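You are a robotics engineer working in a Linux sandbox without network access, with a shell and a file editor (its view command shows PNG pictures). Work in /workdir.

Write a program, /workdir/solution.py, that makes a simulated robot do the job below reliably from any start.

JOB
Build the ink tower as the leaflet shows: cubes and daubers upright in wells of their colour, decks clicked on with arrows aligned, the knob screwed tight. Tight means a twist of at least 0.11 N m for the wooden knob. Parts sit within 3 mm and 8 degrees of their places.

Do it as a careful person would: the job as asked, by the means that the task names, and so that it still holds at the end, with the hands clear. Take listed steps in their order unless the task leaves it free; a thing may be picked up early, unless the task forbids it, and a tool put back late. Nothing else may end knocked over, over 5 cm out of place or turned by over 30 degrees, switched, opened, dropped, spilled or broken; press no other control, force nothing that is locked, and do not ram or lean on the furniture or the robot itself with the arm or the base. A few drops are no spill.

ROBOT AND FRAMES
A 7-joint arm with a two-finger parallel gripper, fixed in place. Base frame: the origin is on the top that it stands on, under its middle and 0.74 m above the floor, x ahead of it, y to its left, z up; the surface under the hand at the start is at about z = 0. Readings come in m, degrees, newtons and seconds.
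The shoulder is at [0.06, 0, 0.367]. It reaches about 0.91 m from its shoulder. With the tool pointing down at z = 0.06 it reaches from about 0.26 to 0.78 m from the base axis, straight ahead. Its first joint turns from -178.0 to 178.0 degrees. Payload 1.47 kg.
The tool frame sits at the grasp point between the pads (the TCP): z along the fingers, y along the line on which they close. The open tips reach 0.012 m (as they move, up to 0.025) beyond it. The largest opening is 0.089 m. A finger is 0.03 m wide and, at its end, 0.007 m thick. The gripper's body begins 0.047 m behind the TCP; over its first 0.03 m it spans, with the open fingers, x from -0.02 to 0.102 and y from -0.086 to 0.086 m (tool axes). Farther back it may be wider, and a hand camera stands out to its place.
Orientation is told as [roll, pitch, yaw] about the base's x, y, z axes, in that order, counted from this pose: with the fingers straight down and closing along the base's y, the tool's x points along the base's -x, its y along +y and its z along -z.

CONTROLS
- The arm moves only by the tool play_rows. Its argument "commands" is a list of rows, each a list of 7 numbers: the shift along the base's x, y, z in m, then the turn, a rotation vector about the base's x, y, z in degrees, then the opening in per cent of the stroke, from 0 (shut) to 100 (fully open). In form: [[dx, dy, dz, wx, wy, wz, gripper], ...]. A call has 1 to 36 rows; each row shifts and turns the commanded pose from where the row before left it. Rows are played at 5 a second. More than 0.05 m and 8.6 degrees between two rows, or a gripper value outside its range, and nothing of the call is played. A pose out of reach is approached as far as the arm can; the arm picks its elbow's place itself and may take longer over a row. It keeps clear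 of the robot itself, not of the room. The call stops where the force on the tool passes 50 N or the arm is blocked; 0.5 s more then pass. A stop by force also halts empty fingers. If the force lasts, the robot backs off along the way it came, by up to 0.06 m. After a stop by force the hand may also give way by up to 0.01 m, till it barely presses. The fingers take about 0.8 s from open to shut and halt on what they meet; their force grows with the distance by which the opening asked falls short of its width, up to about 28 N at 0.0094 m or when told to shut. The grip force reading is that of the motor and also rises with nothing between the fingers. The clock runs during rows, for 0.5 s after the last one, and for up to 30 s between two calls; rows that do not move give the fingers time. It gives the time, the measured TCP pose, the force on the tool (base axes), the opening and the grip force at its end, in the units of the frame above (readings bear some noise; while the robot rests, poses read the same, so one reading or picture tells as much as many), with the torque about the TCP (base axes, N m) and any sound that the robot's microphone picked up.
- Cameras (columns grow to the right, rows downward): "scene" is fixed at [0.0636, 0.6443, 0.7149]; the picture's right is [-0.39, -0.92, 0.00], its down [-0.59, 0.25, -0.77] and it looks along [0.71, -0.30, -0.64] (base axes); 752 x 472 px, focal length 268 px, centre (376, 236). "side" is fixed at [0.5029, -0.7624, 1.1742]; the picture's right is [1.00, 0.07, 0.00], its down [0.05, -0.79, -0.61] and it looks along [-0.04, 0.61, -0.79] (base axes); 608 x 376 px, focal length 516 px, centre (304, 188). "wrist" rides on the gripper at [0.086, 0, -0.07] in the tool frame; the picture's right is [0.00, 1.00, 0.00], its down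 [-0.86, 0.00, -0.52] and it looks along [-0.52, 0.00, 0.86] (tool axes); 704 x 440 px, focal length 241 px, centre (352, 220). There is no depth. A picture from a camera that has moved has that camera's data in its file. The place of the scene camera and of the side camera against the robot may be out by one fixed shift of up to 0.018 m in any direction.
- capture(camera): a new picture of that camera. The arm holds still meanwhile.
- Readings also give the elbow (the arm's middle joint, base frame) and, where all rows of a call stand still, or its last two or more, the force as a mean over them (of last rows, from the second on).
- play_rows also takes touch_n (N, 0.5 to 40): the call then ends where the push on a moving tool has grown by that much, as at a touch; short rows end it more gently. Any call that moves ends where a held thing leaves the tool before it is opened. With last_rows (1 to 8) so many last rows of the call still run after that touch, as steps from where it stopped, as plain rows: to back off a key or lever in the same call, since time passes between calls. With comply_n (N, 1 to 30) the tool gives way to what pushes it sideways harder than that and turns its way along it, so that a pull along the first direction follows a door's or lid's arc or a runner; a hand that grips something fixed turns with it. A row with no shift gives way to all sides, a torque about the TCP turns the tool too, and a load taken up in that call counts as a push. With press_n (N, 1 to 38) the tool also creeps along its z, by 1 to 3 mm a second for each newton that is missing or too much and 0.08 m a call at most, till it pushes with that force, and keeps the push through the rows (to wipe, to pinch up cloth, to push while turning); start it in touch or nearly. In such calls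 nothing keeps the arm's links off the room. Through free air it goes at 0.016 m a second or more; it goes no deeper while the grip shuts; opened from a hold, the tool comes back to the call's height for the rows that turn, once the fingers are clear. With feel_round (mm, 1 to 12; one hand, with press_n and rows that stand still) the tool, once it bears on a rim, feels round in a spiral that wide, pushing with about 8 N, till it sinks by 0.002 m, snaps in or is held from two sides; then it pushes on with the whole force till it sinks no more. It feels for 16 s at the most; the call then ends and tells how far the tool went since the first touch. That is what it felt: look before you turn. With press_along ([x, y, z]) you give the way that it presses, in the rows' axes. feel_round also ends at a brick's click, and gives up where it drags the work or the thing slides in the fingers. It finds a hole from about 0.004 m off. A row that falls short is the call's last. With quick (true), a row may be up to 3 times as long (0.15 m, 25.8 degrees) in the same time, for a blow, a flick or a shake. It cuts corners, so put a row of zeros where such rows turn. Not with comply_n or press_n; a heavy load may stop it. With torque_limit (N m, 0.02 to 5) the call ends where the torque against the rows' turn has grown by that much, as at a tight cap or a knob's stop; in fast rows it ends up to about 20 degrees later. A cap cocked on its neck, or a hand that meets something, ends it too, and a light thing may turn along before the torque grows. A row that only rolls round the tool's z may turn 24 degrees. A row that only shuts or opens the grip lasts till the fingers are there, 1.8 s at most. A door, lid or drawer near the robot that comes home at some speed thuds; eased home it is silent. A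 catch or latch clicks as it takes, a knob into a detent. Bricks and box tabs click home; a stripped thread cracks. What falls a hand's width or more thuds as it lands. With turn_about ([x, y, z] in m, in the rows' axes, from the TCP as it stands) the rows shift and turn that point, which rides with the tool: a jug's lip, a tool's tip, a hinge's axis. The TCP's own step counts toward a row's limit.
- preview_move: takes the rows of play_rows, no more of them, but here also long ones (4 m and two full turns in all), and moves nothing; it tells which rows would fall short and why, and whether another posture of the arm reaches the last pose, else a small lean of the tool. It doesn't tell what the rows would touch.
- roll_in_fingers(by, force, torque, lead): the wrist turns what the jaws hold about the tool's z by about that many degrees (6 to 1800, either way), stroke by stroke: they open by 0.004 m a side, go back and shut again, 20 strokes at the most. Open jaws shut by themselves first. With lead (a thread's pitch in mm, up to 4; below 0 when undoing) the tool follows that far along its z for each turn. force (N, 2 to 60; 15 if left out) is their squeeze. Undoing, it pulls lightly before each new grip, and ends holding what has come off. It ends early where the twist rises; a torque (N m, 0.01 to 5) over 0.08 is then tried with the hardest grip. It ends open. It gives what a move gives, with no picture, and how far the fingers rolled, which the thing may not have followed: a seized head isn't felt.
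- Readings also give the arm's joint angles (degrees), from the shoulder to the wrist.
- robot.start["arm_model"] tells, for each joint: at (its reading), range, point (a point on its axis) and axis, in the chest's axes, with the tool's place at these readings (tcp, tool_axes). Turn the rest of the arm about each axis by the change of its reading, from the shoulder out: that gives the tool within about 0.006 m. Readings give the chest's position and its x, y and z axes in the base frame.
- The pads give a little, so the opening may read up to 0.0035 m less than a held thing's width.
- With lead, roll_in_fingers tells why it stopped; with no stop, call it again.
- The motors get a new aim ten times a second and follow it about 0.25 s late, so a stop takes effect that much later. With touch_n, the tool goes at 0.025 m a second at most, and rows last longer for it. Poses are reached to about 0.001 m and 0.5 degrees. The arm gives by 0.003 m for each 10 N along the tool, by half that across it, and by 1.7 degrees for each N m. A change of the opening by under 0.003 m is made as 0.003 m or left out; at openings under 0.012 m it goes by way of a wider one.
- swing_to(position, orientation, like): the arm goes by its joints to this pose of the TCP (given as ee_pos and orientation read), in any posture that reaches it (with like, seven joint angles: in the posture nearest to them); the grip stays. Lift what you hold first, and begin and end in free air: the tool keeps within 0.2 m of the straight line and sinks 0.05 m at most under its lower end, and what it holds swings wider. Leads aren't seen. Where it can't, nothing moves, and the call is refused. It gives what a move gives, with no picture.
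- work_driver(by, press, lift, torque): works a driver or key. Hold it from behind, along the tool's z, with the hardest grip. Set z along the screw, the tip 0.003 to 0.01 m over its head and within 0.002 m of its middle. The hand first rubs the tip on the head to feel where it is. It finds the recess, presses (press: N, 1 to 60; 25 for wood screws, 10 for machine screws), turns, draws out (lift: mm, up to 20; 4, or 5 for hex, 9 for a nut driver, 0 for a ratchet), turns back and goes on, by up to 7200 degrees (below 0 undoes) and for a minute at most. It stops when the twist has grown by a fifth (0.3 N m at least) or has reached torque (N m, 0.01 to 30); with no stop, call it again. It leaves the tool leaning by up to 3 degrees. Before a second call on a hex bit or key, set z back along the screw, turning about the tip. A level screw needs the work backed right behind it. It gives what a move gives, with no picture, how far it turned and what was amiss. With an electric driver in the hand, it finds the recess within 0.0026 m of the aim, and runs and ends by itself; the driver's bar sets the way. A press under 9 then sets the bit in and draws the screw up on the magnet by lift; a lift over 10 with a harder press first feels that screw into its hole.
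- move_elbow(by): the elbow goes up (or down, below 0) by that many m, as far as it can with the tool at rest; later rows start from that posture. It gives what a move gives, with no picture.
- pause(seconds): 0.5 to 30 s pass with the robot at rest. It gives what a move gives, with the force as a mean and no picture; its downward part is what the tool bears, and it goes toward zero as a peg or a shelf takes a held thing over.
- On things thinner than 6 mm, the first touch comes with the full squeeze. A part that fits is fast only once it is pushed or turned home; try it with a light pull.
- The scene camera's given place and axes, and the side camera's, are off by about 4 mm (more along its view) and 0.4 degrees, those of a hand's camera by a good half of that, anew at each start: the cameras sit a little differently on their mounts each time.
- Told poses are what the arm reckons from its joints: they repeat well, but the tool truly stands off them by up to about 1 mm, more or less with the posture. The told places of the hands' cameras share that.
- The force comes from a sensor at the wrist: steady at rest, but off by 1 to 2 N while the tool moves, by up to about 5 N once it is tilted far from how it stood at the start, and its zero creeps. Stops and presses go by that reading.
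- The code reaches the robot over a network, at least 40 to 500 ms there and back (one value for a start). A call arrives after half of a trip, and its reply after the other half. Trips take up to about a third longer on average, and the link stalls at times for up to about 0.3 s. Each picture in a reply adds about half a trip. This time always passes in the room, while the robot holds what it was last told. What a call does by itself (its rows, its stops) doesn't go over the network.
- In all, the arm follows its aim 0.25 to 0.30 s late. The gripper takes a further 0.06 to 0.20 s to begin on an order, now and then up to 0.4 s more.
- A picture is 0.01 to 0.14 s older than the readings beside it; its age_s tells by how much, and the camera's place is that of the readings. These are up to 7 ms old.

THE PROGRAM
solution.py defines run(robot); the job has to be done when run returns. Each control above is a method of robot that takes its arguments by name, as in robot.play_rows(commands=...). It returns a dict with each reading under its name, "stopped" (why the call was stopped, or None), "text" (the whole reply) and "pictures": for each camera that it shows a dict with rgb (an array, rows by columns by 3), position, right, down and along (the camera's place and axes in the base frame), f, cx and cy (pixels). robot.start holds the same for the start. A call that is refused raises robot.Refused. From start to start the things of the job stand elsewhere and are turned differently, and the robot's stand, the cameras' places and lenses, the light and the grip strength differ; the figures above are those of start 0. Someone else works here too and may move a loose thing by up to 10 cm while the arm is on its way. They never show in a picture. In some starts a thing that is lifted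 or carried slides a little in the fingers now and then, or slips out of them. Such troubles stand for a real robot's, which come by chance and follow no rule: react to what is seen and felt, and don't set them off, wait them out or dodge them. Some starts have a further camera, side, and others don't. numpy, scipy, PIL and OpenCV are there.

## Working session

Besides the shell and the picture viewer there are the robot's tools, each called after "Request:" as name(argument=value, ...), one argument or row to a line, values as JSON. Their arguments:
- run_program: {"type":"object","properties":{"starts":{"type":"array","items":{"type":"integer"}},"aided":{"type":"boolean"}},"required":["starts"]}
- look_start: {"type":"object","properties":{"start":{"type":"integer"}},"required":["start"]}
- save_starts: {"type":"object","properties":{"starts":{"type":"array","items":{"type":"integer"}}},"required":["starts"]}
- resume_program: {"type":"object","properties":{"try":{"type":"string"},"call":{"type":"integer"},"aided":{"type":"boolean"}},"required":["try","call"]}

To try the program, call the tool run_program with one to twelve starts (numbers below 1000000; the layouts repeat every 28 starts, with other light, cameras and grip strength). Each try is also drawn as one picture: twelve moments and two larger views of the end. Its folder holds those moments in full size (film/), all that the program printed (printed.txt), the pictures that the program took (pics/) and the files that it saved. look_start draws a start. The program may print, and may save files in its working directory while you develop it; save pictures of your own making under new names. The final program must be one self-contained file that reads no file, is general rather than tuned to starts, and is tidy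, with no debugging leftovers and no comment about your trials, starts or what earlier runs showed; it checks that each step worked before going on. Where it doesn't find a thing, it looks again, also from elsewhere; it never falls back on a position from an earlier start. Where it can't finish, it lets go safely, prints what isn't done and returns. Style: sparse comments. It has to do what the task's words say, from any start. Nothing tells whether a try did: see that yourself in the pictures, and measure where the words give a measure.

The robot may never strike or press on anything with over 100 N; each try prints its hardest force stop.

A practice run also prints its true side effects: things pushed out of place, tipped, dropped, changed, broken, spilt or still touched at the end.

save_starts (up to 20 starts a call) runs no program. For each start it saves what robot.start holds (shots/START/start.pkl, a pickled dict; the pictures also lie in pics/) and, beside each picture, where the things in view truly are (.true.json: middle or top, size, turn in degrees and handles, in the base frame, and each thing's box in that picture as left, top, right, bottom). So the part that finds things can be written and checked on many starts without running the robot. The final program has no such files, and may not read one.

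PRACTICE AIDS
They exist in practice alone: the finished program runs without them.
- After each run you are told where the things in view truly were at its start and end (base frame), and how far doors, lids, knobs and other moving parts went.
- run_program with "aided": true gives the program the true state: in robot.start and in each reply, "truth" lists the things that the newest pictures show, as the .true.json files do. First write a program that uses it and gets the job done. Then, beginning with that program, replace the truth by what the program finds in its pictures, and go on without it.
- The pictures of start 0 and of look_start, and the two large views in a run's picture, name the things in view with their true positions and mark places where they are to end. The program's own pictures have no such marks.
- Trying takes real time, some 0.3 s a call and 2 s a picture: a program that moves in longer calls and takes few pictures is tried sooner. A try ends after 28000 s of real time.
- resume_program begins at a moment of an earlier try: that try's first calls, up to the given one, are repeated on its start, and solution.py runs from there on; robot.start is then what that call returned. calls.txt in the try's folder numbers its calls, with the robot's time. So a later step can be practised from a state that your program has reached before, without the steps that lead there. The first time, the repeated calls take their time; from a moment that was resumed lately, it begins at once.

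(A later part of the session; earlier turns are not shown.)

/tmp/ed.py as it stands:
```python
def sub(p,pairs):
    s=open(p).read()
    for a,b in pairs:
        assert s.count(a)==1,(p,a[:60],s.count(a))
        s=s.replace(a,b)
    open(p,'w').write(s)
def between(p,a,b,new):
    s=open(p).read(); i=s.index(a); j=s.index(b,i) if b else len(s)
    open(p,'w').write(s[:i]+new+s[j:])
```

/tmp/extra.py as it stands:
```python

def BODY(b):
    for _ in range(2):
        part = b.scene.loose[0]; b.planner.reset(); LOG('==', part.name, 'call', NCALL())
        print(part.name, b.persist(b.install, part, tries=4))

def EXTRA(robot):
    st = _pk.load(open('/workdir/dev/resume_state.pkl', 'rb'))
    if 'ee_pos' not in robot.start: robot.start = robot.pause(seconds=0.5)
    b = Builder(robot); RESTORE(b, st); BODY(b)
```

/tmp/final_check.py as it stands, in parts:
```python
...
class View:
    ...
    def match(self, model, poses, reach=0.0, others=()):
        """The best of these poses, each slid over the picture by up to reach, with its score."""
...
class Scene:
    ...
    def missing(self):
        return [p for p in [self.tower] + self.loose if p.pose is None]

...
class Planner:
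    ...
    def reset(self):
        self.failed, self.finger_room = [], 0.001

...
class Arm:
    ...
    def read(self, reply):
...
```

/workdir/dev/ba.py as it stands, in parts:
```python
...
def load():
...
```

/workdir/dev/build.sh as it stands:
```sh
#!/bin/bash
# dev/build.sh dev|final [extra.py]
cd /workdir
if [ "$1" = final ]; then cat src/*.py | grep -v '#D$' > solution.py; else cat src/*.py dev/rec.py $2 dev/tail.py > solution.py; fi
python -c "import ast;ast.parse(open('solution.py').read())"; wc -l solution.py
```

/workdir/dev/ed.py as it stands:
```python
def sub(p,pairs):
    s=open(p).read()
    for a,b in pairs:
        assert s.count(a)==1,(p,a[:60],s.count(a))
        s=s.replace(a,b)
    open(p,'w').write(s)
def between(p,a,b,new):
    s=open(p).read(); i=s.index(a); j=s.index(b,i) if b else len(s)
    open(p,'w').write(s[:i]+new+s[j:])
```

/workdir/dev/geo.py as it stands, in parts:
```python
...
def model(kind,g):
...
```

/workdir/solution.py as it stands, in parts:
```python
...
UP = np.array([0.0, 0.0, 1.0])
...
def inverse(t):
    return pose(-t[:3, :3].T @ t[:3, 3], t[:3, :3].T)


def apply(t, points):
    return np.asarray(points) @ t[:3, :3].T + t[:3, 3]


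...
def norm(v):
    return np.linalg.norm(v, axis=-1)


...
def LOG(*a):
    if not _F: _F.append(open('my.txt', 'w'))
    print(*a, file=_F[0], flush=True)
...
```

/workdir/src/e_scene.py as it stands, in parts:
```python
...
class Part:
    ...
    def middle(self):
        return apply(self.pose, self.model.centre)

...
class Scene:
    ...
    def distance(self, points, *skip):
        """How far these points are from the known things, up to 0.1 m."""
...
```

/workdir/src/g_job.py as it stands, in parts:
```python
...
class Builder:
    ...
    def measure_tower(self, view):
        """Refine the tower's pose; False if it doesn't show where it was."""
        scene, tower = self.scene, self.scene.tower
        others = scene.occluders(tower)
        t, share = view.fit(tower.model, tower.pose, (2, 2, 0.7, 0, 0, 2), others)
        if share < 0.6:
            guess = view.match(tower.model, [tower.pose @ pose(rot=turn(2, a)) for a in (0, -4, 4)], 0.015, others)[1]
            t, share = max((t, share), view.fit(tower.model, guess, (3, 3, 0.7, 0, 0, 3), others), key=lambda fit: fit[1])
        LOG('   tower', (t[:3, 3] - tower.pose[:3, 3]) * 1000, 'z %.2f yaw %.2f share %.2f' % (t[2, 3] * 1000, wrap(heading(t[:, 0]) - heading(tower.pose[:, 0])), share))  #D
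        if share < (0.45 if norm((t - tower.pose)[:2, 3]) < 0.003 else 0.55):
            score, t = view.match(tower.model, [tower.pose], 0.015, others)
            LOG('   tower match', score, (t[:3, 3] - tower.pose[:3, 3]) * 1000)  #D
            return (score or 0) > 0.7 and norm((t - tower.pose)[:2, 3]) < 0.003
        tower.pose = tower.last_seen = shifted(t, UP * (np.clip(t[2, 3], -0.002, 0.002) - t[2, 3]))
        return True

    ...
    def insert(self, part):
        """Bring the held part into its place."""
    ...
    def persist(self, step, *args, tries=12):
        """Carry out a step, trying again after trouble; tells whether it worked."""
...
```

```bash
cd /workdir; cat src/e_scene.py
```

```text
# ---------------------------------------------------------------- the things on the table

# width: between the fingers; hold: the heights between which the part has that width; tips: the
# fingertips' height in an upright grip; depth: how far the part sinks into its place;
# repeat: its symmetry in degrees, 0 if it is round; rests: the leans at which it can lie on
# the table; inks: the colours it comes in.
Kind = namedtuple('Kind', 'name width hold tips depth repeat rests inks')
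CUBE = Kind('cube', 0.032, (0.002, 0.019), 0.0085, 0.006, 90, (0, 90, 180), INKS)
DAUBER = Kind('dauber', 0.0177, (0.002, 0.029), 0.013, 0.009, 0, (0, 90, 180), ['pink', 'red', 'green', 'blue'])
KNOB = Kind('knob', 0.03, (0.014, 0.025), 0.012, 0.009, 0, (0, 65, 90, 180), ['wood'])
DECK = Kind('deck', 0.018, (0.015, 0.04), 0.02, 0.008, 360, (0,), None)


def yaw_of(t):
    """The heading of a standing or a fallen part."""
    return heading(t[:3, 2 if abs(t[2, 2]) < 0.7 else 0])


class Part:
    """A part, its pose if known, and the place in the tower where it belongs."""

    def __init__(self, name, kind, model, place=None):
        self.name, self.kind, self.model, self.place = name, kind, model, place
        self.is_deck = kind.name == 'deck'
        self.pose = self.last_seen = None
        self.tumbled = self.examined = False

    def lose(self):
        """From now on it may lie in any way."""
        self.pose, self.tumbled = None, True

    def middle(self):
        return apply(self.pose, self.model.centre)

    def facing(self, v, ends=True):
        """Normals of the faces that lie nearest to these directions, in the part's frame."""
        side = v * (1, 1, 0)
        if self.kind.repeat:
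            side = side * (np.arange(3) == abs(side).argmax(-1)[..., None])
        normal = np.where(ends & (abs(v[..., 2:]) > norm(side)[..., None]), v * UP, side)
        return normal / (norm(normal)[..., None] + 1e-12)

    def upper_face(self, up):
        """For directions of the vertical in the part's frame: what they become once it is let go."""
        leans = np.radians(self.kind.rests)[:, None]
        rests = self.facing(up, False)[:, None] * np.sin(leans) + UP * np.cos(leans)
        return rests[np.arange(len(up)), (rests * up[:, None]).sum(-1).argmax(1)]

    def laid(self, rot, middle):
        """Rotations and middles, brought to rest on the table."""
        up = self.upper_face(rot[:, 2])
        height = -(up @ (self.model.hull - self.model.centre).T).min(1)
        return align(np.einsum('nij,nj->ni', rot, up), UP) @ rot, np.c_[middle[:, :2], height]

    def settled(self, t):
        """The pose in which the part comes to rest if it is let go just over the table."""
        rot, middle = self.laid(t[None, :3, :3], apply(t, self.model.centre)[None])
        return pose(middle[0], rot[0]) @ pose(-self.model.centre)

    def core(self):
        """Points round what comes between the fingers."""
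        ring = (rectangle if self.kind.repeat else circle)(self.kind.width / 2)
        return np.array([(x, y, z) for x, y in ring for z in (self.kind.hold if self.is_deck else (0, self.model.high[2]))])

    def patch(self):
        """Points where the pads can get a hold."""
        across = np.linspace(-0.4, 0.4, 5) * self.kind.width if self.kind.repeat else [0]
        return np.array([(x, y, z) for x in across for y in across for z in np.linspace(*self.kind.hold, 12)])

    def spheres(self):
        """Rows of x, y, z, radius that stand in for the part while it is carried."""
        low, high = self.model.low + 0.003, self.model.high - 0.003
        xs, ys = (np.linspace(low[k], high[k], int((high - low)[k] / 0.026) + 2) for k in (0, 1))
        zs = (low[2], high[2]) if self.tumbled and not self.is_deck else low[2:]
        return np.array([(x, y, z, 0.003) for x in xs for y in ys for z in zs])


def tower_parts():
    """The base, and the other parts in the leaflet's order."""
    base = Part('tower base', DECK._replace(hold=(0.025, 0.05)), deck_model(['pink', 'orange', 'red', 'purple'], 15, 51, 59))
    middle = Part('cube deck', DECK, deck_model(['yellow', 'green', 'teal', 'blue'], 5, 41, 49), UP * 0.051)
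    top = Part('dauber deck', DECK._replace(hold=(0.025, 0.055), tips=0.028), deck_model(DAUBER.inks, 5, 56, 66, True), UP * 0.092)
    knob = Part('knob', KNOB, knob_model(), UP * 0.149)
    parts = []
    for level, floor, kind, model, above in ((base, 0.015, CUBE, cube_model, middle), (middle, 0.056, CUBE, cube_model, top),
                                             (top, 0.097, DAUBER, dauber_model, knob)):
        parts += [Part(f'{ink} {kind.name}', kind, model(ink), np.r_[corner * WELL_PITCH, floor])
                  for ink, corner in zip(level.model.inks, CORNERS)] + [above]
    return base, parts


def find_leaflet(views):
    """The pose of the backdrop: a white board whose foot and sides border on bare table."""
    cell = 0.005
    grid = SHOULDER * (1, 1, 0) + np.stack([*np.meshgrid(*[np.arange(-1, 1, cell)] * 2), np.zeros((400, 400))], -1)
    ground, raised = (np.float32(np.clip(sum(v.paleness(grid + UP * z) for v in views), -1, 1)) for z in (0, 0.03))
    near = np.stack(np.meshgrid(*[np.arange(-56, 57) * cell] * 2), -1)
    best = -np.inf, None
    for yaw in np.arange(0, 360, 2.0):
        back, side = np.moveaxis(near @ turn(2, yaw)[:2, :2], -1, 0)
        foot = np.sign(back) * (abs(back) < 0.025) * (abs(side) < 0.21)
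        ends = np.sign(0.21 - abs(side)) * (abs(back - 0.016) < 0.015) * (abs(abs(side) - 0.21) < 0.05)
        score = sum(cv2.filter2D(layer, -1, np.float32(kernel / abs(kernel).sum()))
                    for layer, kernel in ((ground, foot), (raised, ends)))
        score[grid[..., :2] @ turn(2, yaw)[:2, 0] < 0.15] = -np.inf
        at = np.unravel_index(score.argmax(), score.shape)
        if score[at] > best[0]:
            best = score[at], pose(grid[at], turn(2, yaw) @ turn(0, 90))
    return best[1]


class Scene:
    """What is known to stand where."""

    def __init__(self):
        self.tower, self.parts = tower_parts()
        self.loose = list(self.parts)
        self.stand = stand_model(), np.eye(4)
        self.backdrop = []
        self.table = np.zeros((0, 2))

    def bodies(self, *skip):
        return [(p.model, p.pose) for p in [self.tower] + self.loose
                if p.pose is not None and p not in skip] + self.backdrop

    def occluders(self, *skip):
        return self.bodies(*skip) + [self.stand]

    def missing(self):
        return [p for p in [self.tower] + self.loose if p.pose is None]

    def distance(self, points, *skip):
        """How far these points are from the known things, up to 0.1 m."""
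        nearest = np.full(points.shape[:-1], 0.1)
        for model, t in self.bodies(*skip):
            near = norm(points - apply(t, model.centre)) < model.radius + 0.1
            if near.any():
                nearest[near] = np.minimum(nearest[near], model.distance(apply(inverse(t), points[near])))
        return nearest

    def table_spots(self, pitch):
        """Points just over the table, within the area in which the things were first seen."""
        hull = cv2.convexHull(np.float32(self.table))
        grid = np.stack(np.meshgrid(*[np.arange(-0.7, 0.7, pitch)] * 2), -1).reshape(-1, 2)
        return np.array([(x, y, 0.004) for x, y in grid if cv2.pointPolygonTest(hull, (x, y), True) > -0.01])

    def build_in(self, part):
        self.loose.remove(part)
        self.tower.model = self.tower.model.plus(part.model, part.place)
        if part.is_deck:
            self.tower.kind = DECK._replace(hold=np.add(part.kind.hold, part.place[2]))

    def take_out(self, part):
        """Count a built-in part as loose again."""
        others = [p for p in self.parts if p not in self.loose and p is not part]
        self.tower.model, self.loose = tower_parts()[0].model, list(self.parts)
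        for other in others:
            self.build_in(other)

    def without(self, *parts):
        """A copy of the scene to plan in."""
        scene = copy.copy(self)
        scene.tower, scene.loose = copy.copy(self.tower), [p for p in self.loose if p not in parts]
        return scene

    def at_turn_of(self, part):
        """The scene as it will be when a part is due."""
        scene = self.without()
        while scene.loose[0] is not part:
            scene.build_in(scene.loose[0])
        return scene

    def identify(self, part, view, poses, reach):
        """The best pose of a part near these, its likeness, and the share of its edges that show."""
        model, others = part.model, self.occluders(part)
        score, t = view.match(model, poses, reach, others)
        if score is None or score < 0.3:
            return t, score, 0.0
        if part.is_deck and len(poses) > 1:
            t = view.match(model, [t @ pose(rot=turn(2, yaw)) for yaw in (-5, 0, 5)], 0.005, others)[1]
        if part.is_deck:
            # Only its colours and its arrow tell a deck's quarter turns apart.
            turns = [view.match(model, [t @ pose(rot=turn(2, yaw))], 0.003, others) for yaw in (0, 90, 180, 270)]
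            t = turns[np.argmax(np.add([rating or 0 for rating, _ in turns], (0.1, 0, 0, 0)))][1]
        t, share = view.fit(model, t, (5, 5, 0, 0, 0, 8 if part.kind.repeat else 0), others, reaches=(3, 2, 1.5))
        score = view.match(model, [t], 0, others)[0]
        if part.kind.inks and view.ink_at(model, t, others, part.kind.inks) != model.inks[0]:
            return t, 0.0, 0.0
        return t, score, share

    def vacant(self, part, t):
        """Whether a part could be there, given the other things."""
        middle = apply(t, part.model.centre) * (1, 1, 0) + UP * 0.004
        radius = min(part.model.high[0], 0.045) - 0.005
        return self.distance(middle[None], part)[0] > radius and stand_distance(middle) > radius

    def candidates(self, part, views):
        """Rated upright poses of a part, the rating being its likeness in the two best views."""
        deck, found, tried = part.is_deck, [], []
        others = self.occluders(part)
        seeds = [(view, point) for view in views for point in view.seeds(part.model, others, 2 if deck else 4)]
        for view, point in sorted(seeds, key=lambda seed: norm(seed[0].camera[:3, 3] - seed[1])):
            if any(norm(point[:2] - p) < part.model.high[0] + 0.005 for p in tried):
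                continue
            poses = [pose(point * (1, 1, 0), turn(2, yaw)) for yaw in range(0, part.kind.repeat or 1, 15)]
            t, score, share = self.identify(part, view, poses, 0.03 if deck else 0.015)
            if score is None or score < 0.55 or not self.vacant(part, t):
                continue
            tried.append(t[:2, 3])
            scores = [v.match(part.model, [t], 0.008, others)[0] for v in views
                      if v is not view and v.sees(part.model, t) > 0.7]
            second = max([s for s in scores if s is not None], default=score - 0.05)
            found.append(((score + second) / 2 + 0.15 * (share - 0.6), part, t))
        return found

    def find(self, parts, views):
        """Search whole pictures for standing parts, the large ones first."""
        found = []
        for kinds in (['deck'], ['cube'], ['dauber', 'knob']):
            rated = [c for p in parts if p.kind.name in kinds and not p.tumbled for c in self.candidates(p, views)]
            for rating, part, t in sorted(rated, key=lambda c: -c[0]):
                if rating > (0.68 if kinds == ['deck'] else 0.7) and part not in found and self.vacant(part, t):
                    part.pose = part.last_seen = t
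                    found.append(part)
                    LOG('      found', part.name, '%.2f' % rating, t[:3, 3]) if len(views) < 4 or rating < .8 else 0  #D

    def hunt(self, part, views, point, wanted):
        tower = self.tower
        things = [(p.model, p.pose) for p in [tower] + self.loose if p.pose is not None and p is not part]

        def allowed(points):
            over_tower = norm((points - tower.last_seen[:3, 3])[:, :2]) < 0.11
            ceiling = np.where(over_tower, tower.model.high[2] + 0.008, 0.025) + part.model.centre[2]
            return wanted(points) & (points[:, 2] < ceiling) & (norm(points - SHOULDER) < 0.96)

        return Hunt(part, views, things, self.backdrop + [self.stand], point, allowed, tower.last_seen @ pose(part.place))

    def likeness(self, part, t, views):
        scores = [view.match(part.model, [t], 0.003, self.occluders(part))[0] for view in views]
        return np.median([s for s in scores if s is not None] or [0])

    def glimpse(self, part, view, tried):
        """Where a picture seems to show a part in any pose, other than at these points; None if nowhere."""
        def fresh(points):
            return np.all([norm((points - p)[:, :2]) > 0.03 for p in tried], 0)

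        score, t = self.hunt(part, [view], view.ground(view.centre), fresh).best()
        LOG('      glimpse', part.name, apply(t, part.model.centre) * 1000, '%.4f %.2f' % (score, self.likeness(part, t, [view])))  #D
        return apply(t, part.model.centre) if score > 0 and self.likeness(part, t, [view]) > 0.55 else None

    def find_tumbled(self, part, views, point):
        """Work out how a part lies near a point: flat on the table, or propped on something."""
        hunt = self.hunt(part, views, point, lambda points: norm((points - point)[:, :2]) < 0.08)
        (flat_score, flat), (free_score, free) = hunt.best(flat=True), hunt.best()
        touches = self.distance(apply(free, part.model.edges[:, :3]), part).min() < 0.004
        propped = free_score > max(flat_score, 0) * (1.1 if touches else 2)
        t = free if propped else flat
        LOG('      hunt', part.name, len(views), 'flat %.4f %.0f free %.4f %.0f' % (flat_score, arc(flat[2, 2]), free_score, arc(free[2, 2])), propped, apply(t, part.model.centre) * 1000, 'like %.2f' % self.likeness(part, t, views))  #D
        if max(flat_score, free_score) > 0.004 and self.likeness(part, t, views) > 0.6:
            part.tumbled, part.examined = propped or t[2, 2] < 0.9, True
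            part.pose = part.last_seen = t

    def shows_empty_well(self, part, view):
        """Whether a picture is more like a built-in part's bare well than like the part."""
        scene, home = self.without(), self.tower.pose @ pose(part.place)
        scene.take_out(part)
        middle = apply(home, part.model.centre)
        hunt = scene.hunt(part, [view], middle, None)
        gain, size = hunt.evidence[0].rate(home[None, :3, :3], middle[None], *hunt.skin)[:, 0]
        LOG('   well', part.name, '%.2f' % (gain / (size + 1e-9)))  #D
        return gain < -0.35 * size

    def at_home(self, part):
        """Whether a part that was found askew sits in its place after all, or just over it."""
        off = inverse(self.tower.pose @ pose(part.place)) @ part.pose
        raised = part.kind.depth + 0.002 if part.kind is KNOB else 0.003
        return norm(off[:2, 3]) < 0.003 and -0.003 < off[2, 3] < raised and arc(off[2, 2]) < 8 \
            and abs(wrap(heading(off[:, 0]), part.kind.repeat or 1)) < 8

    def confirm(self, part, view, reach=0.008):
        """Refine a part's pose: True if it shows there, False if it doesn't, None if out of sight."""
        if view.sees(part.model, part.pose) < 0.45:
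            return None
        if part.tumbled:
            return bool(self.likeness(part, part.pose, [view]) > 0.5)
        t, score, share = self.identify(part, view, [part.pose], reach)
        LOG('      confirm', part.name, 'score %.2f share %.2f' % (score or -1, share), (t - part.pose)[:2, 3] * 1000) if (score or 0) + 0.4 * share < 0.95 else 0  #D
        if score is None:
            return None
        if score + 0.4 * share < 0.82:
            return part.examined and bool(self.likeness(part, part.pose, [view]) > 0.6)
        part.pose = part.last_seen = t
        return True

    def update(self, view, around, *skip):
        """Check the things near a point, and find those that are no longer where they were."""
        near = [p for p in [self.tower] + self.loose
                if p.pose is not None and p not in skip and norm(p.pose[:2, 3] - around[:2]) < 0.2]
        measured = self.tower.pose
        doubtful = [p for p in near if self.confirm(p, view) is False]
        self.find(doubtful + self.missing(), [view])
        if measured is not None and norm((self.tower.pose - measured)[:3, 3]) < 0.005:
            self.tower.pose = measured
```

```bash
cd /workdir; sed -n 1,40p runs/039_start374/my.txt | cut -c1-170; sed -n 578,612p runs/039_start374/my.txt | cut -c1-150; cat dev/st.py
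```

```text
      play [471.  251.4 360.2] [0.2 0.1 0.2] 0.0888 [-0.5, -0.3, -0.3]   
      swing [384.17 198.28 360.  ] [-17.  -0.] [  31.  -18.    0.  130.    0.   68. -132.] dq 0 3.4  
      swing [384.17 198.28 360.  ] [-105.   -0.] [ 31. -18.  -0. 130.  -0.  68. -44.] dq 1 6.4  
      swing [384.17 198.28 360.  ] [-193.   -0.] [ 31. -18.   0. 130.   0.  68.  44.] dq 1 9.3  
      swing [384.17 198.28 360.  ] [79.  0.] [ 31. -18.  -0. 130.  -0.  68. 132.] dq 3 12.3  
      found tower base 0.75 [0.28 0.   0.  ]
      found yellow cube 0.77 [ 0.27  0.54 -0.  ]
      found orange cube 0.76 [ 0.73 -0.1  -0.  ]
      found knob 0.78 [ 0.7  -0.04  0.  ]
survey [0.48 0.22] 48.00000000000001 ['blue dauber']
      swing [359.93   6.36 200.  ] [49. -0.] [  1. -21.   0. 161.   0.  40. 132.] dq 1 36.8  
      swing [314.96   4.57 110.  ] [-223.   -0.] [  1.  -8.   0. 172.   0.  16.  44.] dq 0 40.1  
      swing [344.95   5.38 170.  ] [-135.    0.] [  1. -18.  -0. 165.  -0.  33. -44.] dq 1 43.3  
      swing [314.96   4.69 110.  ] [-47.  -0.] [   1.   -8.   -0.  172.   -0.   16. -132.] dq 6 46.5  
calibrated [ 0.25 -0.75  5.02] [285.31   4.49] [0.92 0.87 0.81 0.79]
      confirm red cube score -1.00 share 0.94 [9.09 3.33]
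      found blue dauber 0.76 [ 0.37 -0.15  0.  ]
== pink cube call 17 time 46.5
   pick tower base cost 37 [-24.  -0.] [ 24.77 -11.08  85.  ] aside
      play [314.7   4.7 110.2] [-0.26  0.01  0.2 ] 0.0567 [-0.4, -0.1, 0.2]   
      swing [310.08  -6.6  132.5 ] [-24.   0.] [  -2.  -17.   -0.  173.   -0.   23. -157.] dq 3 53.9  
   seen [ 0.29  0.46 -0.  ]
      play [285.8   4.7 119.6] [ 0.2  -0.25  0.1 ] 0.0319 [-0.7, 0.0, -0.3]   
      play [285.4   4.9  47.3] [-0.2  -0.05 -0.2 ] 0.0319 [-0.5, -0.1, 0.0] {'touch_n': 7}  
      play [285.2   4.4  47.2] [-0.4  -0.55 -0.3 ] 0.0181 [-0.6, -2.5, -0.5]   
   shift [54.62 -4.41  0.  ]
      play [285.1   5.1  57.6] [-0.5   0.15  0.1 ] 0.0181 [-0.4, -0.3, -12.0]   
      play [339.9   0.9  57.1] [-0.32  0.36 -0.4 ] 0.0181 [-0.6, 0.2, -12.0]   
      play [340.4   0.4  47.3] [ 0.18 -0.14 -0.2 ] 0.0181 [-0.1, -0.3, -11.9]   
      play [340.7   0.5  47.4] [ 0.48 -0.04 -0.1 ] 0.0315 [-0.5, 0.3, -0.2]   
      play [340.    0.5 131.7] [-0.22 -0.04 -0.8 ] 0.0315 [-0.6, -0.2, -0.3]   
   tower [-0.31  0.32  0.17] z 0.17 yaw -0.44 share 0.83
   pick pink cube cost 15 [-28.  -0.] [ 0.  0. 90.] 
      swing [119.23 330.68 123.05] [-28.  -0.] [ 80.   1.  -0. 157.   0.  22. -72.] dq 16 75.3  
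      play [118.8 330.4 123.1] [-0.43 -0.28  0.05] 0.0708 [-0.4, -0.2, -0.4]   
      confirm blue cube score 0.66 share 0.07 [ 4.27 -9.23]
   seen [-2.6  -1.26  0.  ]
      play [116.4 328.9 105.5] [-0.23 -0.52  0.45] 0.0456 [-0.7, -0.3, -0.3]   
      play [117.  329.7  33.3] [0.37 0.28 0.25] 0.0456 [-0.2, 0.0, 0.0] {'touch_n': 7}  
      play [116.8 329.3  32.9] [ 0.17 -0.12 -0.15] 0.0323 [-0.1, -0.1, 0.0]   
   pick blue dauber cost 7 [-0.  0.] [ 0.  0. 90.] 
      swing [ 382.06 -146.77  128.  ] [-0.  0.] [-24.   3.  -0. 153.   0.  24. 156.] dq 13 949.6  
      play [ 381.9 -146.9  128.5] [-0.16 -0.13  0.5 ] 0.0567 [-0.2, -0.6, 0.0]   
      confirm blue dauber score 0.02 share 0.00 [-9.15 -4.87]
!! TROUBLE the blue dauber is not where it was seen call 453
      swing [ 382.06 -146.77  220.  ] [24.  0.] [-24. -13.   0. 150.   0.  43. 132.] dq 0 952.7  
   search blue dauber ['blue dauber']
      glimpse blue dauber [277.93 337.6   15.91] 0.0000 0.00
      swing [ 382.06 -146.77  220.  ] [-248.   -0.] [-24. -13.   0. 150.   0.  43.  44.] dq 0 958.4  
   search blue dauber ['blue dauber']
      glimpse blue dauber [-200.09 -162.4    24.32] 0.0000 0.00
      swing [ 382.06 -146.77  220.  ] [-160.   -0.] [-24. -13.   0. 150.   0.  43. -44.] dq 3 963.1  
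   search blue dauber ['blue dauber']
      glimpse blue dauber [ 226.89 -298.41   26.56] 0.0000 0.15
      swing [ 382.06 -146.77  220.  ] [-72.   0.] [ -24.  -13.    0.  150.    0.   43. -132.] dq 3 968.5  
   search blue dauber ['blue dauber']
      glimpse blue dauber [703.26  17.05  28.17] 0.0000 0.00
      swing [389.81 388.2  357.85] [ 2. -0.] [  50.    7.   -1.  104.   -0.   69. -132.] dq 5 973.1  
      swing [258.29 497.97 390.  ] [20. -0.] [  68.   11.    0.   93.   -0.   76. -132.] dq 0 974.5  
      swing [274.09 537.68 220.  ] [20. -0.] [  68.   27.    0.   99.   -0.   54. -132.] dq 2 976.6  
   search blue dauber ['blue dauber']
      glimpse blue dauber [405.68 157.68  28.49] 0.0000 0.00
      swing [245.13 464.47 400.  ] [20. -0.] [  68.    4.    0.  100.   -0.   76. -132.] dq 4 979.8  
      swing [274.09 477.68 220.  ] [-156.    0.] [ 66.  17.   0. 113.  -0.  49.  42.] dq 2 984.1  
      found blue dauber 0.95 [ 0.07  0.44 -0.  ]
   search blue dauber []
   pick blue dauber cost 6 [-120.   -0.] [ 0.  0. 90.] 
      swing [ 72.66 443.85 128.  ] [-120.   -0.] [ 88.  16.   0. 134.  -0.  30.  28.] dq 1 986.1  
   seen [ 0.96 -1.65 -0.  ]
      play [ 73.7 442.1 110. ] [ 0.08 -0.1   0.  ] 0.0315 [-0.2, -0.3, -0.5]   
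      play [ 73.7 442.2  38.7] [0.08 0.   0.7 ] 0.0315 [-0.5, 0.1, -0.7] {'touch_n': 7}  
      play [ 73.7 442.1  38.8] [ 0.08 -0.1   0.8 ] 0.0181 [-0.4, 0.1, -0.8]   
   gripped [-0.01  0.25 -0.1 ] share 0.48
      play [ 73.7 442.2  50.6] [0.08 0.   0.6 ] 0.0181 [-0.6, -0.2, -0.6] {'touch_n': 6}  
      play [ 73.7 441.8 128.7] [ 0.08 -0.4   0.7 ] 0.0181 [-0.1, -0.3, -0.5]   
# offline access to the program's state at each picture of a run
from v1 import *
_t=open('/workdir/dev/tail.py').read(); exec(_t[_t.index('def RESTORE'):_t.index('def run(')])
class Fake:
    Refused=KeyError
    def __init__(s,d): s.start=dict(d,stopped=None)
class Run:
    def __init__(s,name):
        s.d=glob.glob(f'/workdir/runs/{name}*')[0]; s.L=readlog(s.d); s.S=[]
        with open(s.d+'/state.pkl','rb') as f:
            while True:
                try: s.S.append(pickle.load(f))
                except EOFError: break
        s.looks={t['call']:t for t in s.S if t['tag']=='look'}
    def at(s,call):
        st=s.looks[call]; b=Builder(Fake(s.L[0][2])); RESTORE(b,st); a=b.arm
        return b,View(pic(s.L[call][2]['pictures']['wrist']),a.tool,a.correction,np.clip(a.width,.002,STROKE))
```

```bash
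cd /workdir; python3 - <<'E'
import glob,re,numpy as np
rows=[]
for d in sorted(glob.glob('runs/03[0-9]_*')):
    try: L=open(d+'/my.txt').read().split('\n')
    except: continue
    prev=None
    for i,l in enumerate(L):
        m=re.match(r'\s+tower \[\s*(\S+)\s+(\S+)\s+(\S+)\s*\] z (\S+) yaw (\S+) share (\S+)',l)
        if m:
            x,y,z,_,yaw,s=map(float,m.groups()); rows.append((d,i,np.hypot(x,y),yaw,s,x,y))
print(len(rows))
a=np.array([r[2:5] for r in rows])
for lo,hi in ((0,.45),(.45,.55),(.55,.6),(.6,.7),(.7,.8),(.8,1.01)):
    k=(a[:,2]>=lo)&(a[:,2]<hi)
    print(lo,hi,k.sum(),'>1.2mm',(a[k,0]>1.2).sum(),'>1.5',(a[k,0]>1.5).sum(),'>3',(a[k,0]>3).sum(), 'yaw>1.2',(abs(a[k,1])>1.2).sum())
for j,r in enumerate(rows):
    if .45<=r[4]<.62 and (r[2]>1.2 or abs(r[3])>1.2):
        n=rows[j+1] if j+1<len(rows) and rows[j+1][0]==r[0] else None
        print(r[0][5:],r[1],'%.1f %.1f yaw %.1f s %.2f'%(r[5],r[6],r[3],r[4]),'| next','%.1f %.1f yaw %.1f s %.2f'%(n[5],n[6],n[3],n[4]) if n else '')
E
sed -n 420,470p src/g_job.py
```

```text
2932
0 0.45 73 >1.2mm 1 >1.5 0 >3 0 yaw>1.2 1
0.45 0.55 109 >1.2mm 5 >1.5 5 >3 0 yaw>1.2 1
0.55 0.6 100 >1.2mm 2 >1.5 1 >3 1 yaw>1.2 0
0.6 0.7 432 >1.2mm 6 >1.5 3 >3 1 yaw>1.2 0
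0.7 0.8 762 >1.2mm 10 >1.5 4 >3 0 yaw>1.2 0
0.8 1.01 1456 >1.2mm 3 >1.5 1 >3 1 yaw>1.2 0
030_start274 329 0.9 1.5 yaw 0.1 s 0.45 | next -1.5 -1.5 yaw 0.0 s 0.74
031_start295 130 -3.4 0.9 yaw -0.9 s 0.58 | next -2.3 -1.2 yaw 0.8 s 0.63
031_start297 278 -1.2 0.7 yaw -0.2 s 0.56 | next -0.2 0.0 yaw -0.1 s 0.75
039_start375 153 -2.5 0.6 yaw -2.0 s 0.45 | next -0.3 -0.3 yaw 0.0 s 0.98
039_start386 339 1.5 0.5 yaw -0.1 s 0.52 | next -1.8 -0.7 yaw 0.0 s 0.74
039_start386 357 2.2 0.9 yaw -0.2 s 0.50 | next -2.1 -0.6 yaw 0.1 s 0.72
039_start386 375 2.1 0.9 yaw -0.0 s 0.49 | next -2.1 -1.1 yaw -0.0 s 0.64
            if norm(error[:2]) > 0.0003:
                arm.move(pose(arm.aim[:3, 3] + error + UP * (depth + height), seat[:3, :3]))
        LOG('   aligned', (arm.tool - seat)[:3, 3] * 1000)  #D
        if not arm.feel(-UP * (to_go() + 0.005), 0.002, 4):
            return False
        LOG('   touched', (arm.tool - seat)[:3, 3] * 1000, 'tool frame', (inverse(seat) @ arm.tool)[:2, 3] * 1000)  #D
        if part.kind is KNOB:
            arm.press(5, 6, roll=120)
            return self.is_fast()
        if to_go() > 0.001:
            arm.press(8)
            LOG('   pushed', (arm.tool - seat)[:3, 3] * 1000)  #D
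        if 0.002 < to_go() < depth - 0.001:
            arm.press(14)
            LOG('   pushed2', (arm.tool - seat)[:3, 3] * 1000)  #D
        if grope and to_go() > 0.45 * depth:
            arm.press(10, feel_round=3)
            LOG('   felt', (arm.tool - seat)[:3, 3] * 1000)  #D
        sunk = to_go() < 0.45 * depth
        if part.is_deck and sunk:
            return 'snap' in arm.press(25, 8) or 'snap' in arm.press(36, 8) or self.is_fast()
        return sunk

    def is_fast(self):
        """Whether the held part withstands a light pull."""
        fast = self.arm.feel(UP * 0.005, 0.001, 4)
        LOG('   fast', fast)  #D
        return fast

    def screw(self, knob):
        """Run the started knob down its thread and tighten it."""
        arm = self.arm
        stance = min(self.planner.seats(knob, arm.q), key=lambda s: s.cost + abs(s.posture[6] + 60), default=None)
        if stance is None:
            raise Trouble('there is no way to get at the knob')
        self.go_to(stance)
        planned = self.scene.tower.pose
        if not self.locate_tower(arm.look(), knob):
            raise Trouble('the tower is not where it was seen')
        tool = shifted(self.scene.tower.pose @ inverse(planned) @ stance.tool, UP * 0.002)
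        spread = arm.opening = knob.kind.width + 0.014
        arm.move(shifted(tool, UP * 0.03))
        if arm.feel(-UP * 0.028, 0.005, 5):
            raise Trouble('the hand met something on its way to the knob')
        # Single strokes from one start keep the last joint off its stop, where the elbow would swing instead.
        for _ in range(30):
            arm.read(arm.robot.roll_in_fingers(by=120, force=15, torque=0.05, lead=1.25))
            snug, arm.aim = 'twist' in (arm.reply['stopped'] or ''), arm.tool
            LOG('   rolled', arm.reply['fingers rolled'], arm.reply['strokes'], arm.reply['stopped'], (arm.tool - tool)[:3, 3] * 1000, arm.width, arm.q, arm.reply['time'])  #D
            arm.set_fingers(spread)
            arm.move(tool)
```

```bash
cd /workdir; cp solution.py dev/good_dev_039.py; python3 - <<'E'
import sys
sys.path.insert(0,'/workdir/dev')
from ed import *
sub('src/g_job.py',[("(0.45 if norm((t - tower.pose)[:2, 3]) < 0.003 else 0.55)","(0.45 if norm((t - tower.pose)[:2, 3]) < 0.0015 else 0.55)")])
sub('src/e_scene.py',[("""            part.pose = part.last_seen = t

    def shows_empty_well""","""            part.pose = part.last_seen = t
            self.displace(part)

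    def displace(self, part):
        \"\"\"Forget the small parts that were taken to be where this one has turned up.\"\"\"
        for other in self.loose:
            if other is not part and other.pose is not None and not other.is_deck:
                if part.model.distance(apply(inverse(part.pose), other.middle()[None] * (1, 1, 0) + UP * 0.004))[0] < 0.003:
                    LOG('      displaced', other.name)  #D
                    other.pose = None

    def shows_empty_well""")])
E
grep -n "def distance" -A14 src/c_models.py; sed -n 470,704p src/g_job.py; cat dev/resume.sh; grep -n "call" runs/039_start386/my.txt | sed -n 1,20p
```

```text
92:    def distance(self, points):
93-        """A lower bound of the distance from the model."""
94-        return np.min([(points @ s.walls[0][:, :3].T - s.walls[0][:, 3]).max(-1) for s in self.solids], 0)
95-
96-    def skin(self, rng, count=500):
97-        """Points spread over the surface, with their normals, the areas they stand for and their colours."""
98-        found, colours = [], np.array([s.colour for s in self.solids])
99-        for axis in np.vstack([np.eye(3), -np.eye(3)]):
100-            eye, span = self.centre + 5 * axis, (self.high - self.low) * (axis == 0)
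101-            rays = span * rng.uniform(-0.5, 0.5, (count, 3)) - 5 * axis
102-            enter, normals = (np.array(a) for a in zip(*(s.cast(eye, rays) for s in self.solids)))
103-            first, normal = enter.argmin(0), normals[enter.argmin(0), np.arange(count)]
104-            facing = normal @ axis
105-            i = np.flatnonzero((enter.min(0) < np.inf) & (facing >= abs(normal).max(1)))
106-            area = span[axis == 0].prod() / count / facing[i]
            arm.move(tool)
            if snug:
                break
        unloaded, twist_felt = arm.reply['wrist_torque'][2], 0.0
        arm.set_fingers(0)
        for _ in range(20):
            if twist_felt >= TIGHT or abs(arm.width - knob.kind.width) > 0.003:
                break
            arm.move(arm.aim @ pose(rot=turn(2, 3)))
            twist_felt = arm.reply['wrist_torque'][2] - unloaded
            LOG('   twist %.2f' % twist_felt)  #D
        arm.set_fingers(spread)
        arm.move(shifted(arm.aim, UP * 0.085))
        if twist_felt < TIGHT:
            raise Trouble('the knob is not tight yet')

    def shows_in_place(self, part):
        """Check by sight that a part sits in its place."""
        scene, tower = self.scene, self.scene.tower
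        view, part.tumbled = self.arm.look(), False
        part.pose = tower.pose @ pose(part.place)
        if part.is_deck or self.locate_tower(view, part):
            home = part.pose = tower.pose @ pose(part.place)
            t, score, share = scene.identify(part, view, [home], 0.004)
            off = inverse(home) @ t
            LOG('   verify', off[:3, 3] * 1000, 'yaw %.1f score %.2f share %.2f' % (heading(off[:, 0]), score or -1, share))  #D
            if score and score + 0.4 * share > 0.65 and norm(off[:3, 3]) < 0.0025 and abs(heading(off[:, 0])) < 6:
                if part.is_deck:
                    tower.pose = t @ pose(-part.place)
                return True
        self.examine(part, apply(tower.pose, part.place + part.model.centre))
        return part.pose is not None and scene.at_home(part)

    def move_aside(self, part):
        self.search(part)
        self.pick(part, to_move=True)
        self.set_down()

    def neighbours(self, part, reach):
        near = [p for p in self.scene.loose if p is not part and p.pose is not None]
        return sorted((p for p in near if norm((p.pose - part.pose)[:2, 3]) < reach), key=lambda p: norm((p.pose - part.pose)[:2, 3]))

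    def make_room(self):
        """Move aside what the growing tower would hem in."""
        for part in self.neighbours(self.scene.tower, 0.2):
            if part.pose is not None and part is not self.scene.loose[0]:
                later = Planner(self.scene.at_turn_of(part)).all_picks(part, self.arm.q)
                if not (later and later[0].cost < 1.5 * EASY):
                    self.persist(self.move_aside, part, tries=2)

    def shift_tower(self, *aims):
        """Shift the tower, just clear of the table; tells whether there is a shift that meets the aims."""
        arm, planner, tower = self.arm, self.planner, self.scene.tower
        if next(planner.tower_shifts(*aims), None) is None:
            return False
        self.pick(tower, to_move=True)
        grip, balls = arm.aim, hand_spheres(arm.width + 0.014)
        try:
            for shift in planner.tower_shifts(*aims):
                if all(planner.crowding(shifted(grip, shift * k), balls, tower) < np.inf for k in (0.5, 1)) \
                        and arm.reaches(shifted(grip, shift)):
                    LOG('   shift', shift * 1000)  #D
                    arm.move(shifted(grip, UP * 0.01), 0.005, slack=0.008)
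                    arm.move(shifted(grip, UP * 0.01 + shift), 0.008, slack=0.008)
                    break
        finally:
            arm.move(shifted(arm.aim, UP * (grip - arm.aim)[2, 3]), 0.002)
            self.let_go(UP * 0.085, 0.014)
        self.locate_tower(arm.look())
        self.site = tower.pose[:3, 3]
        return True

    def site_tower(self):
        """Shift the tower if its places are hard to reach where it stands."""
        tower = self.scene.tower
        self.search(tower)
        if self.site is None or norm(tower.pose[:3, 3] - self.site) > 0.01:
            hardest = self.planner.hardest_seat()
            if hardest > EASY_SEAT:
                self.shift_tower(min(hardest - 40, 2 * EASY))
            self.site = tower.pose[:3, 3]

    def draw_out(self, deck):
        """Draw a deck from under the robot's plate with the shut fingertips; tells whether there is a way."""
        arm = self.arm
        draws = self.planner.draws(deck, arm.q)
        if not draws:
            return False
        stance = draws[0]
        LOG('   draw', stance.cost, np.round(attitude(stance.tool)), (stance.hover - stance.tool)[:3, 3] * 1000)  #D
        arm.set_fingers(0)
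        self.go_to(stance)
        arm.feel((stance.tool - arm.aim)[:3, 3], 0.006, 5)
        if norm((arm.tool - stance.tool)[:3, 3]) < 0.004 and arm.feel(-UP * 0.016, 0.002, 3):
            goal = shifted(arm.aim, (stance.hover - stance.tool)[:3, 3] * (1, 1, 0))
            arm.play(arm.rows(goal, 0.004), press_n=6, press_along=[0, 0, -1])
            arm.aim = arm.tool
        arm.move(stance.hover)
        self.examine(deck, deck.middle() + (stance.hover - stance.tool)[:3, 3] * (0.5, 0.5, 0))
        return True

    def clear_way(self, part):
        """Free a part that is hemmed in by the robot's plate, a loose neighbour or the tower."""
        def can_take(thing, *without):
            return Planner(self.scene.without(*without)).all_picks(thing, self.arm.q)

        if part.is_deck and stand_distance(part.pose[:3, 3] + UP * 0.08) < 0.04 and self.draw_out(part):
            return
        near = self.neighbours(part, 0.15)
        movable = [p for p in near if can_take(p)]
        in_way = [p for p in movable if can_take(part, p)] or movable
        if not (in_way and can_take(part, *near)) and 0.06 < norm((part.middle() - self.scene.tower.middle())[:2]) < 0.17:
            if self.shift_tower(max(self.planner.hardest_seat() + 30, EASY_SEAT), part.middle()):
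                return
            in_way += [p for p in self.neighbours(self.scene.tower, 0.2) if p is not part and can_take(p)]
        if in_way:
            self.move_aside(in_way[0])
        elif self.planner.finger_room > -0.004:
            # The fingers come in by touch, so they may as well brush the things beside the part.
            self.planner.finger_room -= 0.002
            self.examine(part, part.middle())
        else:
            raise Trouble(f'there is no way to take the {part.name}')

    def fetch(self, part):
        """Get a part into the fingers, upright."""
        for _ in range(8):
            self.search(part)
            try:
                if not self.pick(part):
                    return
                self.set_down()
            except HemmedIn:
                self.clear_way(part)
        raise Trouble(f'the {part.name} cannot be taken upright')

    def install(self, part):
        if part is not self.scene.loose[0]:
            return
        self.search(self.scene.tower)
        if self.placed is not part:
            for fallen in [p for p in self.scene.missing() if p.tumbled and p is not part]:
                self.search(fallen)
            self.persist(self.site_tower, tries=2)
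            self.recover()
            self.fetch(part)
            self.insert(part)
            self.placed = part
            self.let_go(UP * 0.085)
        if part.kind is KNOB:
            self.screw(part)
        # A deck or the knob has proved fast by now, which counts for more than a picture.
        if not self.shows_in_place(part) and part.kind in (CUBE, DAUBER):
            self.placed = None
            raise Trouble(f'the {part.name} is not seen in its place')
        self.scene.build_in(part)

    def recover(self):
        """After trouble, get the hand free and empty."""
        arm = self.arm
        if not self.upset:
            return
        if arm.held is self.scene.tower:
            self.put_down_here()
        if not arm.held and arm.opening < arm.width:
            arm.set_fingers(min(arm.width + 0.012, STROKE))
        if self.planner.crowding(shifted(arm.tool, -UP * 0.035), arm.spheres(), arm.held) > 1 or arm.tool[2, 3] < 0.1:
            back = (UP - arm.tool[:3, 2]) * 0.035
            if arm.held:
                self.lift(back)
            else:
                arm.feel(back, 0.005, 8)
        higher = self.planner.raised(arm.q, 0.05, 0.45, arm.spheres(), arm.held)
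        if higher is not None and not self.planner.route(arm.q, higher, arm.spheres(), arm.held):
            arm.feel((pose_of(higher) - arm.aim)[:3, 3], 0.005, 8)
        if arm.held:
            arm.held.tumbled = True
            self.set_down()
        self.upset = False

    def persist(self, step, *args, tries=12):
        """Carry out a step, trying again after trouble; tells whether it worked."""
        for _ in range(tries):
            try:
                self.recover()
                step(*args)
                return True
            except Exception as trouble:  # a refused call or a failed fit must not leave the hand full either
                self.upset = True
                LOG('!! CRASH', _tb.format_exc()) if not isinstance(trouble, Trouble) else 0  #D
                print(f'Trouble: {trouble}')
                LOG('!! TROUBLE', trouble, 'call', NCALL())  #D
        return False

    def explore(self):
        """Find the things and calibrate the camera; tells whether that worked."""
        scene = self.scene
        if not (self.persist(self.survey, tries=3) and self.persist(self.calibrate, tries=6)):
            return False
        for part in scene.missing():
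            self.persist(self.search, part, tries=1)
        scene.table = np.array([p.pose[:2, 3] for p in [scene.tower] + scene.loose if p.pose is not None])
        return True

    def assemble(self):
        while self.scene.loose:
            part = self.scene.loose[0]
            LOG('==', part.name, 'call', NCALL(), 'time', self.arm.reply['time'])  #D
            self.planner.reset()
            if part.is_deck:
                self.persist(self.make_room, tries=1)
            if not self.persist(self.install, part):
                return

    def finish(self):
        """Leave the hand empty and clear."""
        arm = self.arm
        if not self.persist(self.recover, tries=2) and arm.held:
            self.upset = False
            self.persist(self.put_down_here, tries=1)
        self.persist(self.view_from, arm.tool[:3, 3], 0.36, attitude(arm.tool)[0], tries=2)

    def put_down_here(self):
        arm = self.arm
        arm.feel(-UP * arm.tool[2, 3], 0.01, 4)
        self.let_go(UP * 0.08)


def run(robot):
    builder = Builder(robot)
    if builder.explore():
        builder.assemble()
    builder.finish()
    left = [part.name for part in builder.scene.loose]
    print('Not done: ' + ', '.join(left) if left else 'The tower is built and its knob is tight.')
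#!/bin/bash
# dev/resume.sh RUN CALL [body.py] : dev build that restores the state saved at that call and goes on (default: assemble)
cd /workdir
python - "$@" <<'P'
import sys,glob,pickle
d=glob.glob(f'/workdir/runs/{sys.argv[1]}*')[0]; S=[]
with open(d+'/state.pkl','rb') as f:
    while True:
        try: S.append(pickle.load(f))
        except EOFError: break
st=[s for s in S if s['call']==int(sys.argv[2])][-1]; pickle.dump(st,open('/workdir/dev/resume_state.pkl','wb')); print(d,st['tag'],st['held'],len(st['poses']))
body=open(sys.argv[3]).read() if len(sys.argv)>3 else 'def BODY(b): b.assemble(); print([p.name for p in b.scene.loose])\n'
open('/tmp/extra.py','w').write('\n'+body+'''
def EXTRA(robot):
    st = _pk.load(open('/workdir/dev/resume_state.pkl', 'rb'))
    if 'ee_pos' not in robot.start: robot.start = robot.pause(seconds=0.5)
    b = Builder(robot); RESTORE(b, st); BODY(b)
''')
P
dev/build.sh dev /tmp/extra.py
13:== pink cube call 18 time 47.8
21:!! TROUBLE the fingers did not get a proper hold of the pink cube call 25
64:== orange cube call 61 time 138.5
69:!! TROUBLE the orange cube is not where it was seen call 64
100:== red cube call 86 time 182.6
145:== purple cube call 121 time 249.8
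173:== cube deck call 141 time 285.7
207:== yellow cube call 165 time 335.4
235:== green cube call 186 time 372.3
264:== teal cube call 207 time 408.1
307:== blue cube call 242 time 476.0
392:== dauber deck call 305 time 597.6
425:== pink dauber call 328 time 645.6
454:== red dauber call 350 time 686.2
485:== green dauber call 373 time 727.9
513:== blue dauber call 394 time 766.8
543:== knob call 416 time 809.3
649:END real 1531 cpu 133 calls 505
```

```bash
cd /workdir; cat > /tmp/body.py <<'E'
def BODY(b):
    b.planner.reset()
    print(b.persist(b.install, b.scene.loose[0]), [p.name for p in b.scene.loose], [p.name for p in b.scene.missing()])
E
python3 - <<'E'
import pickle
for n in ('039_start374','039_start386'):
    S=[]
    with open(f'/workdir/runs/{n}/state.pkl','rb') as f:
        while True:
            try: S.append(pickle.load(f))
            except EOFError: break
    print([(s['call'],s['tag']) for s in S if 220<s['call']<250])
E
dev/resume.sh 039_start374 225 /tmp/body.py
```

```text
[(225, 'look'), (225, 'install'), (228, 'look'), (228, 'install'), (230, 'look'), (232, 'look'), (234, 'look'), (236, 'look'), (240, 'look'), (243, 'look'), (246, 'look'), (249, 'look')]
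[(224, 'look'), (229, 'look'), (233, 'look'), (236, 'look'), (242, 'look'), (242, 'install'), (245, 'look')]
/workdir/runs/039_start374 install None 8
2278 solution.py
```

Request:
resume_program(
  try="039_start374",
  call=225,
)

```text
start 374: the program ran to its end; ended at 541 s after 64 calls; force stops 0; side effects: none; picture: runs/040_start374/film.png
truly, at the start (base frame, m): tower base middle [0.286, 0.004, 0.03], turned -24.0 degrees; sealed pink cube middle [0.116, 0.33, 0.011], turned -28.0 degrees; sealed orange cube middle [0.721, -0.101, 0.011], turned 122.0 degrees; sealed red cube middle [0.063, 0.252, 0.011], turned -47.0 degrees; sealed purple cube middle [0.277, 0.406, 0.011], turned 122.0 degrees; sealed yellow cube middle [0.272, 0.538, 0.011], turned 21.0 degrees; sealed green cube middle [0.328, -0.234, 0.011], turned -135.0 degrees; sealed teal cube middle [0.293, 0.155, 0.011], turned -145.0 degrees; sealed blue cube middle [0.376, -0.143, 0.011], turned 140.0 degrees; pink dauber middle [0.684, 0.042, 0.02], turned -70.0 degrees; red dauber middle [0.389, 0.184, 0.02], turned -21.0 degrees; green dauber middle [0.409, 0.218, 0.02], turned -29.0 degrees; blue dauber middle [0.073, 0.443, 0.02], turned -132.0 degrees; cube deck middle [0.248, 0.299, 0.025], turned 130.0 degrees; dauber deck middle [0.532, -0.024, 0.033], turned -141.0 degrees; wooden knob middle [0.695, -0.044, 0.015], turned 176.0 degrees
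truly, at the end (base frame, m): tower base middle [0.341, 0.0, 0.03], turned -24.0 degrees; sealed pink cube middle [0.303, -0.014, 0.026], turned -115.0 degrees; sealed orange cube middle [0.356, -0.038, 0.026], turned 66.0 degrees; sealed red cube middle [0.379, 0.015, 0.026], turned -115.0 degrees; sealed purple cube middle [0.326, 0.038, 0.026], turned 66.0 degrees; sealed yellow cube middle [0.303, -0.015, 0.067], turned 155.0 degrees; sealed green cube middle [0.356, -0.038, 0.067], turned -115.0 degrees; sealed teal cube middle [0.379, 0.015, 0.067], turned -25.0 degrees; sealed blue cube middle [0.327, 0.039, 0.067], turned 155.0 degrees; pink dauber middle [0.684, 0.042, 0.02], turned -70.0 degrees; red dauber middle [0.389, 0.184, 0.02], turned -21.0 degrees; green dauber middle [0.409, 0.218, 0.02], turned -29.0 degrees; blue dauber middle [0.073, 0.443, 0.02], turned -132.0 degrees; cube deck middle [0.341, 0.0, 0.076], turned -24.0 degrees; dauber deck middle [0.532, -0.024, 0.033], turned -141.0 degrees; wooden knob middle [0.695, -0.044, 0.015], turned 176.0 degrees
Trouble: the blue cube is not where it was seen
True ['dauber deck', 'pink dauber', 'red dauber', 'green dauber', 'blue dauber', 'knob'] ['blue dauber']
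```

```bash
cd /workdir; dev/resume.sh 039_start386 242 /tmp/body.py
```

```text
/workdir/runs/039_start386 install None 8
2278 solution.py
```

Request:
resume_program(
  try="039_start386",
  call=242,
)

```text
start 386: the program ran to its end; ended at 546 s after 35 calls; force stops 0; side effects: none; picture: runs/041_start386/film.png
truly, at the start (base frame, m): tower base middle [0.385, 0.122, 0.03], turned -57.0 degrees; sealed pink cube middle [0.373, -0.016, 0.011], turned 30.0 degrees; sealed orange cube middle [0.149, -0.335, 0.011], turned 59.0 degrees; sealed red cube middle [0.726, 0.282, 0.011], turned 124.0 degrees; sealed purple cube middle [0.743, 0.058, 0.011], turned 1.0 degrees; sealed yellow cube middle [0.532, 0.201, 0.011], turned 28.0 degrees; sealed green cube middle [0.274, 0.086, 0.011], turned -127.0 degrees; sealed teal cube middle [0.82, 0.007, 0.011], turned -85.0 degrees; sealed blue cube middle [0.185, -0.015, 0.011], turned -83.0 degrees; pink dauber middle [0.26, -0.276, 0.02], turned -52.0 degrees; red dauber middle [0.561, -0.07, 0.02], turned 111.0 degrees; green dauber middle [0.197, -0.38, 0.02], turned 60.0 degrees; blue dauber middle [0.52, 0.043, 0.02], turned -38.0 degrees; cube deck middle [0.628, 0.157, 0.025], turned -128.0 degrees; dauber deck middle [0.339, -0.165, 0.033], turned 134.0 degrees; wooden knob middle [0.328, -0.326, 0.015], turned 22.0 degrees
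truly, at the end (base frame, m): tower base middle [0.385, 0.123, 0.03], turned -57.0 degrees; sealed pink cube middle [0.345, 0.131, 0.026], turned -147.0 degrees; sealed orange cube middle [0.377, 0.082, 0.026], turned 123.0 degrees; sealed red cube middle [0.426, 0.114, 0.026], turned -147.0 degrees; sealed purple cube middle [0.394, 0.163, 0.026], turned -57.0 degrees; sealed yellow cube middle [0.345, 0.131, 0.067], turned 33.0 degrees; sealed green cube middle [0.377, 0.083, 0.067], turned -147.0 degrees; sealed teal cube middle [0.425, 0.115, 0.067], turned -57.0 degrees; sealed blue cube middle [0.393, 0.163, 0.067], turned 123.0 degrees; pink dauber middle [0.26, -0.276, 0.02], turned -52.0 degrees; red dauber middle [0.561, -0.07, 0.02], turned 111.0 degrees; green dauber middle [0.197, -0.38, 0.02], turned 60.0 degrees; blue dauber middle [0.52, 0.043, 0.02], turned -38.0 degrees; cube deck middle [0.385, 0.123, 0.076], turned -57.0 degrees; dauber deck middle [0.339, -0.165, 0.033], turned 134.0 degrees; wooden knob middle [0.328, -0.326, 0.015], turned 22.0 degrees
True ['dauber deck', 'pink dauber', 'red dauber', 'green dauber', 'blue dauber', 'knob'] []
```

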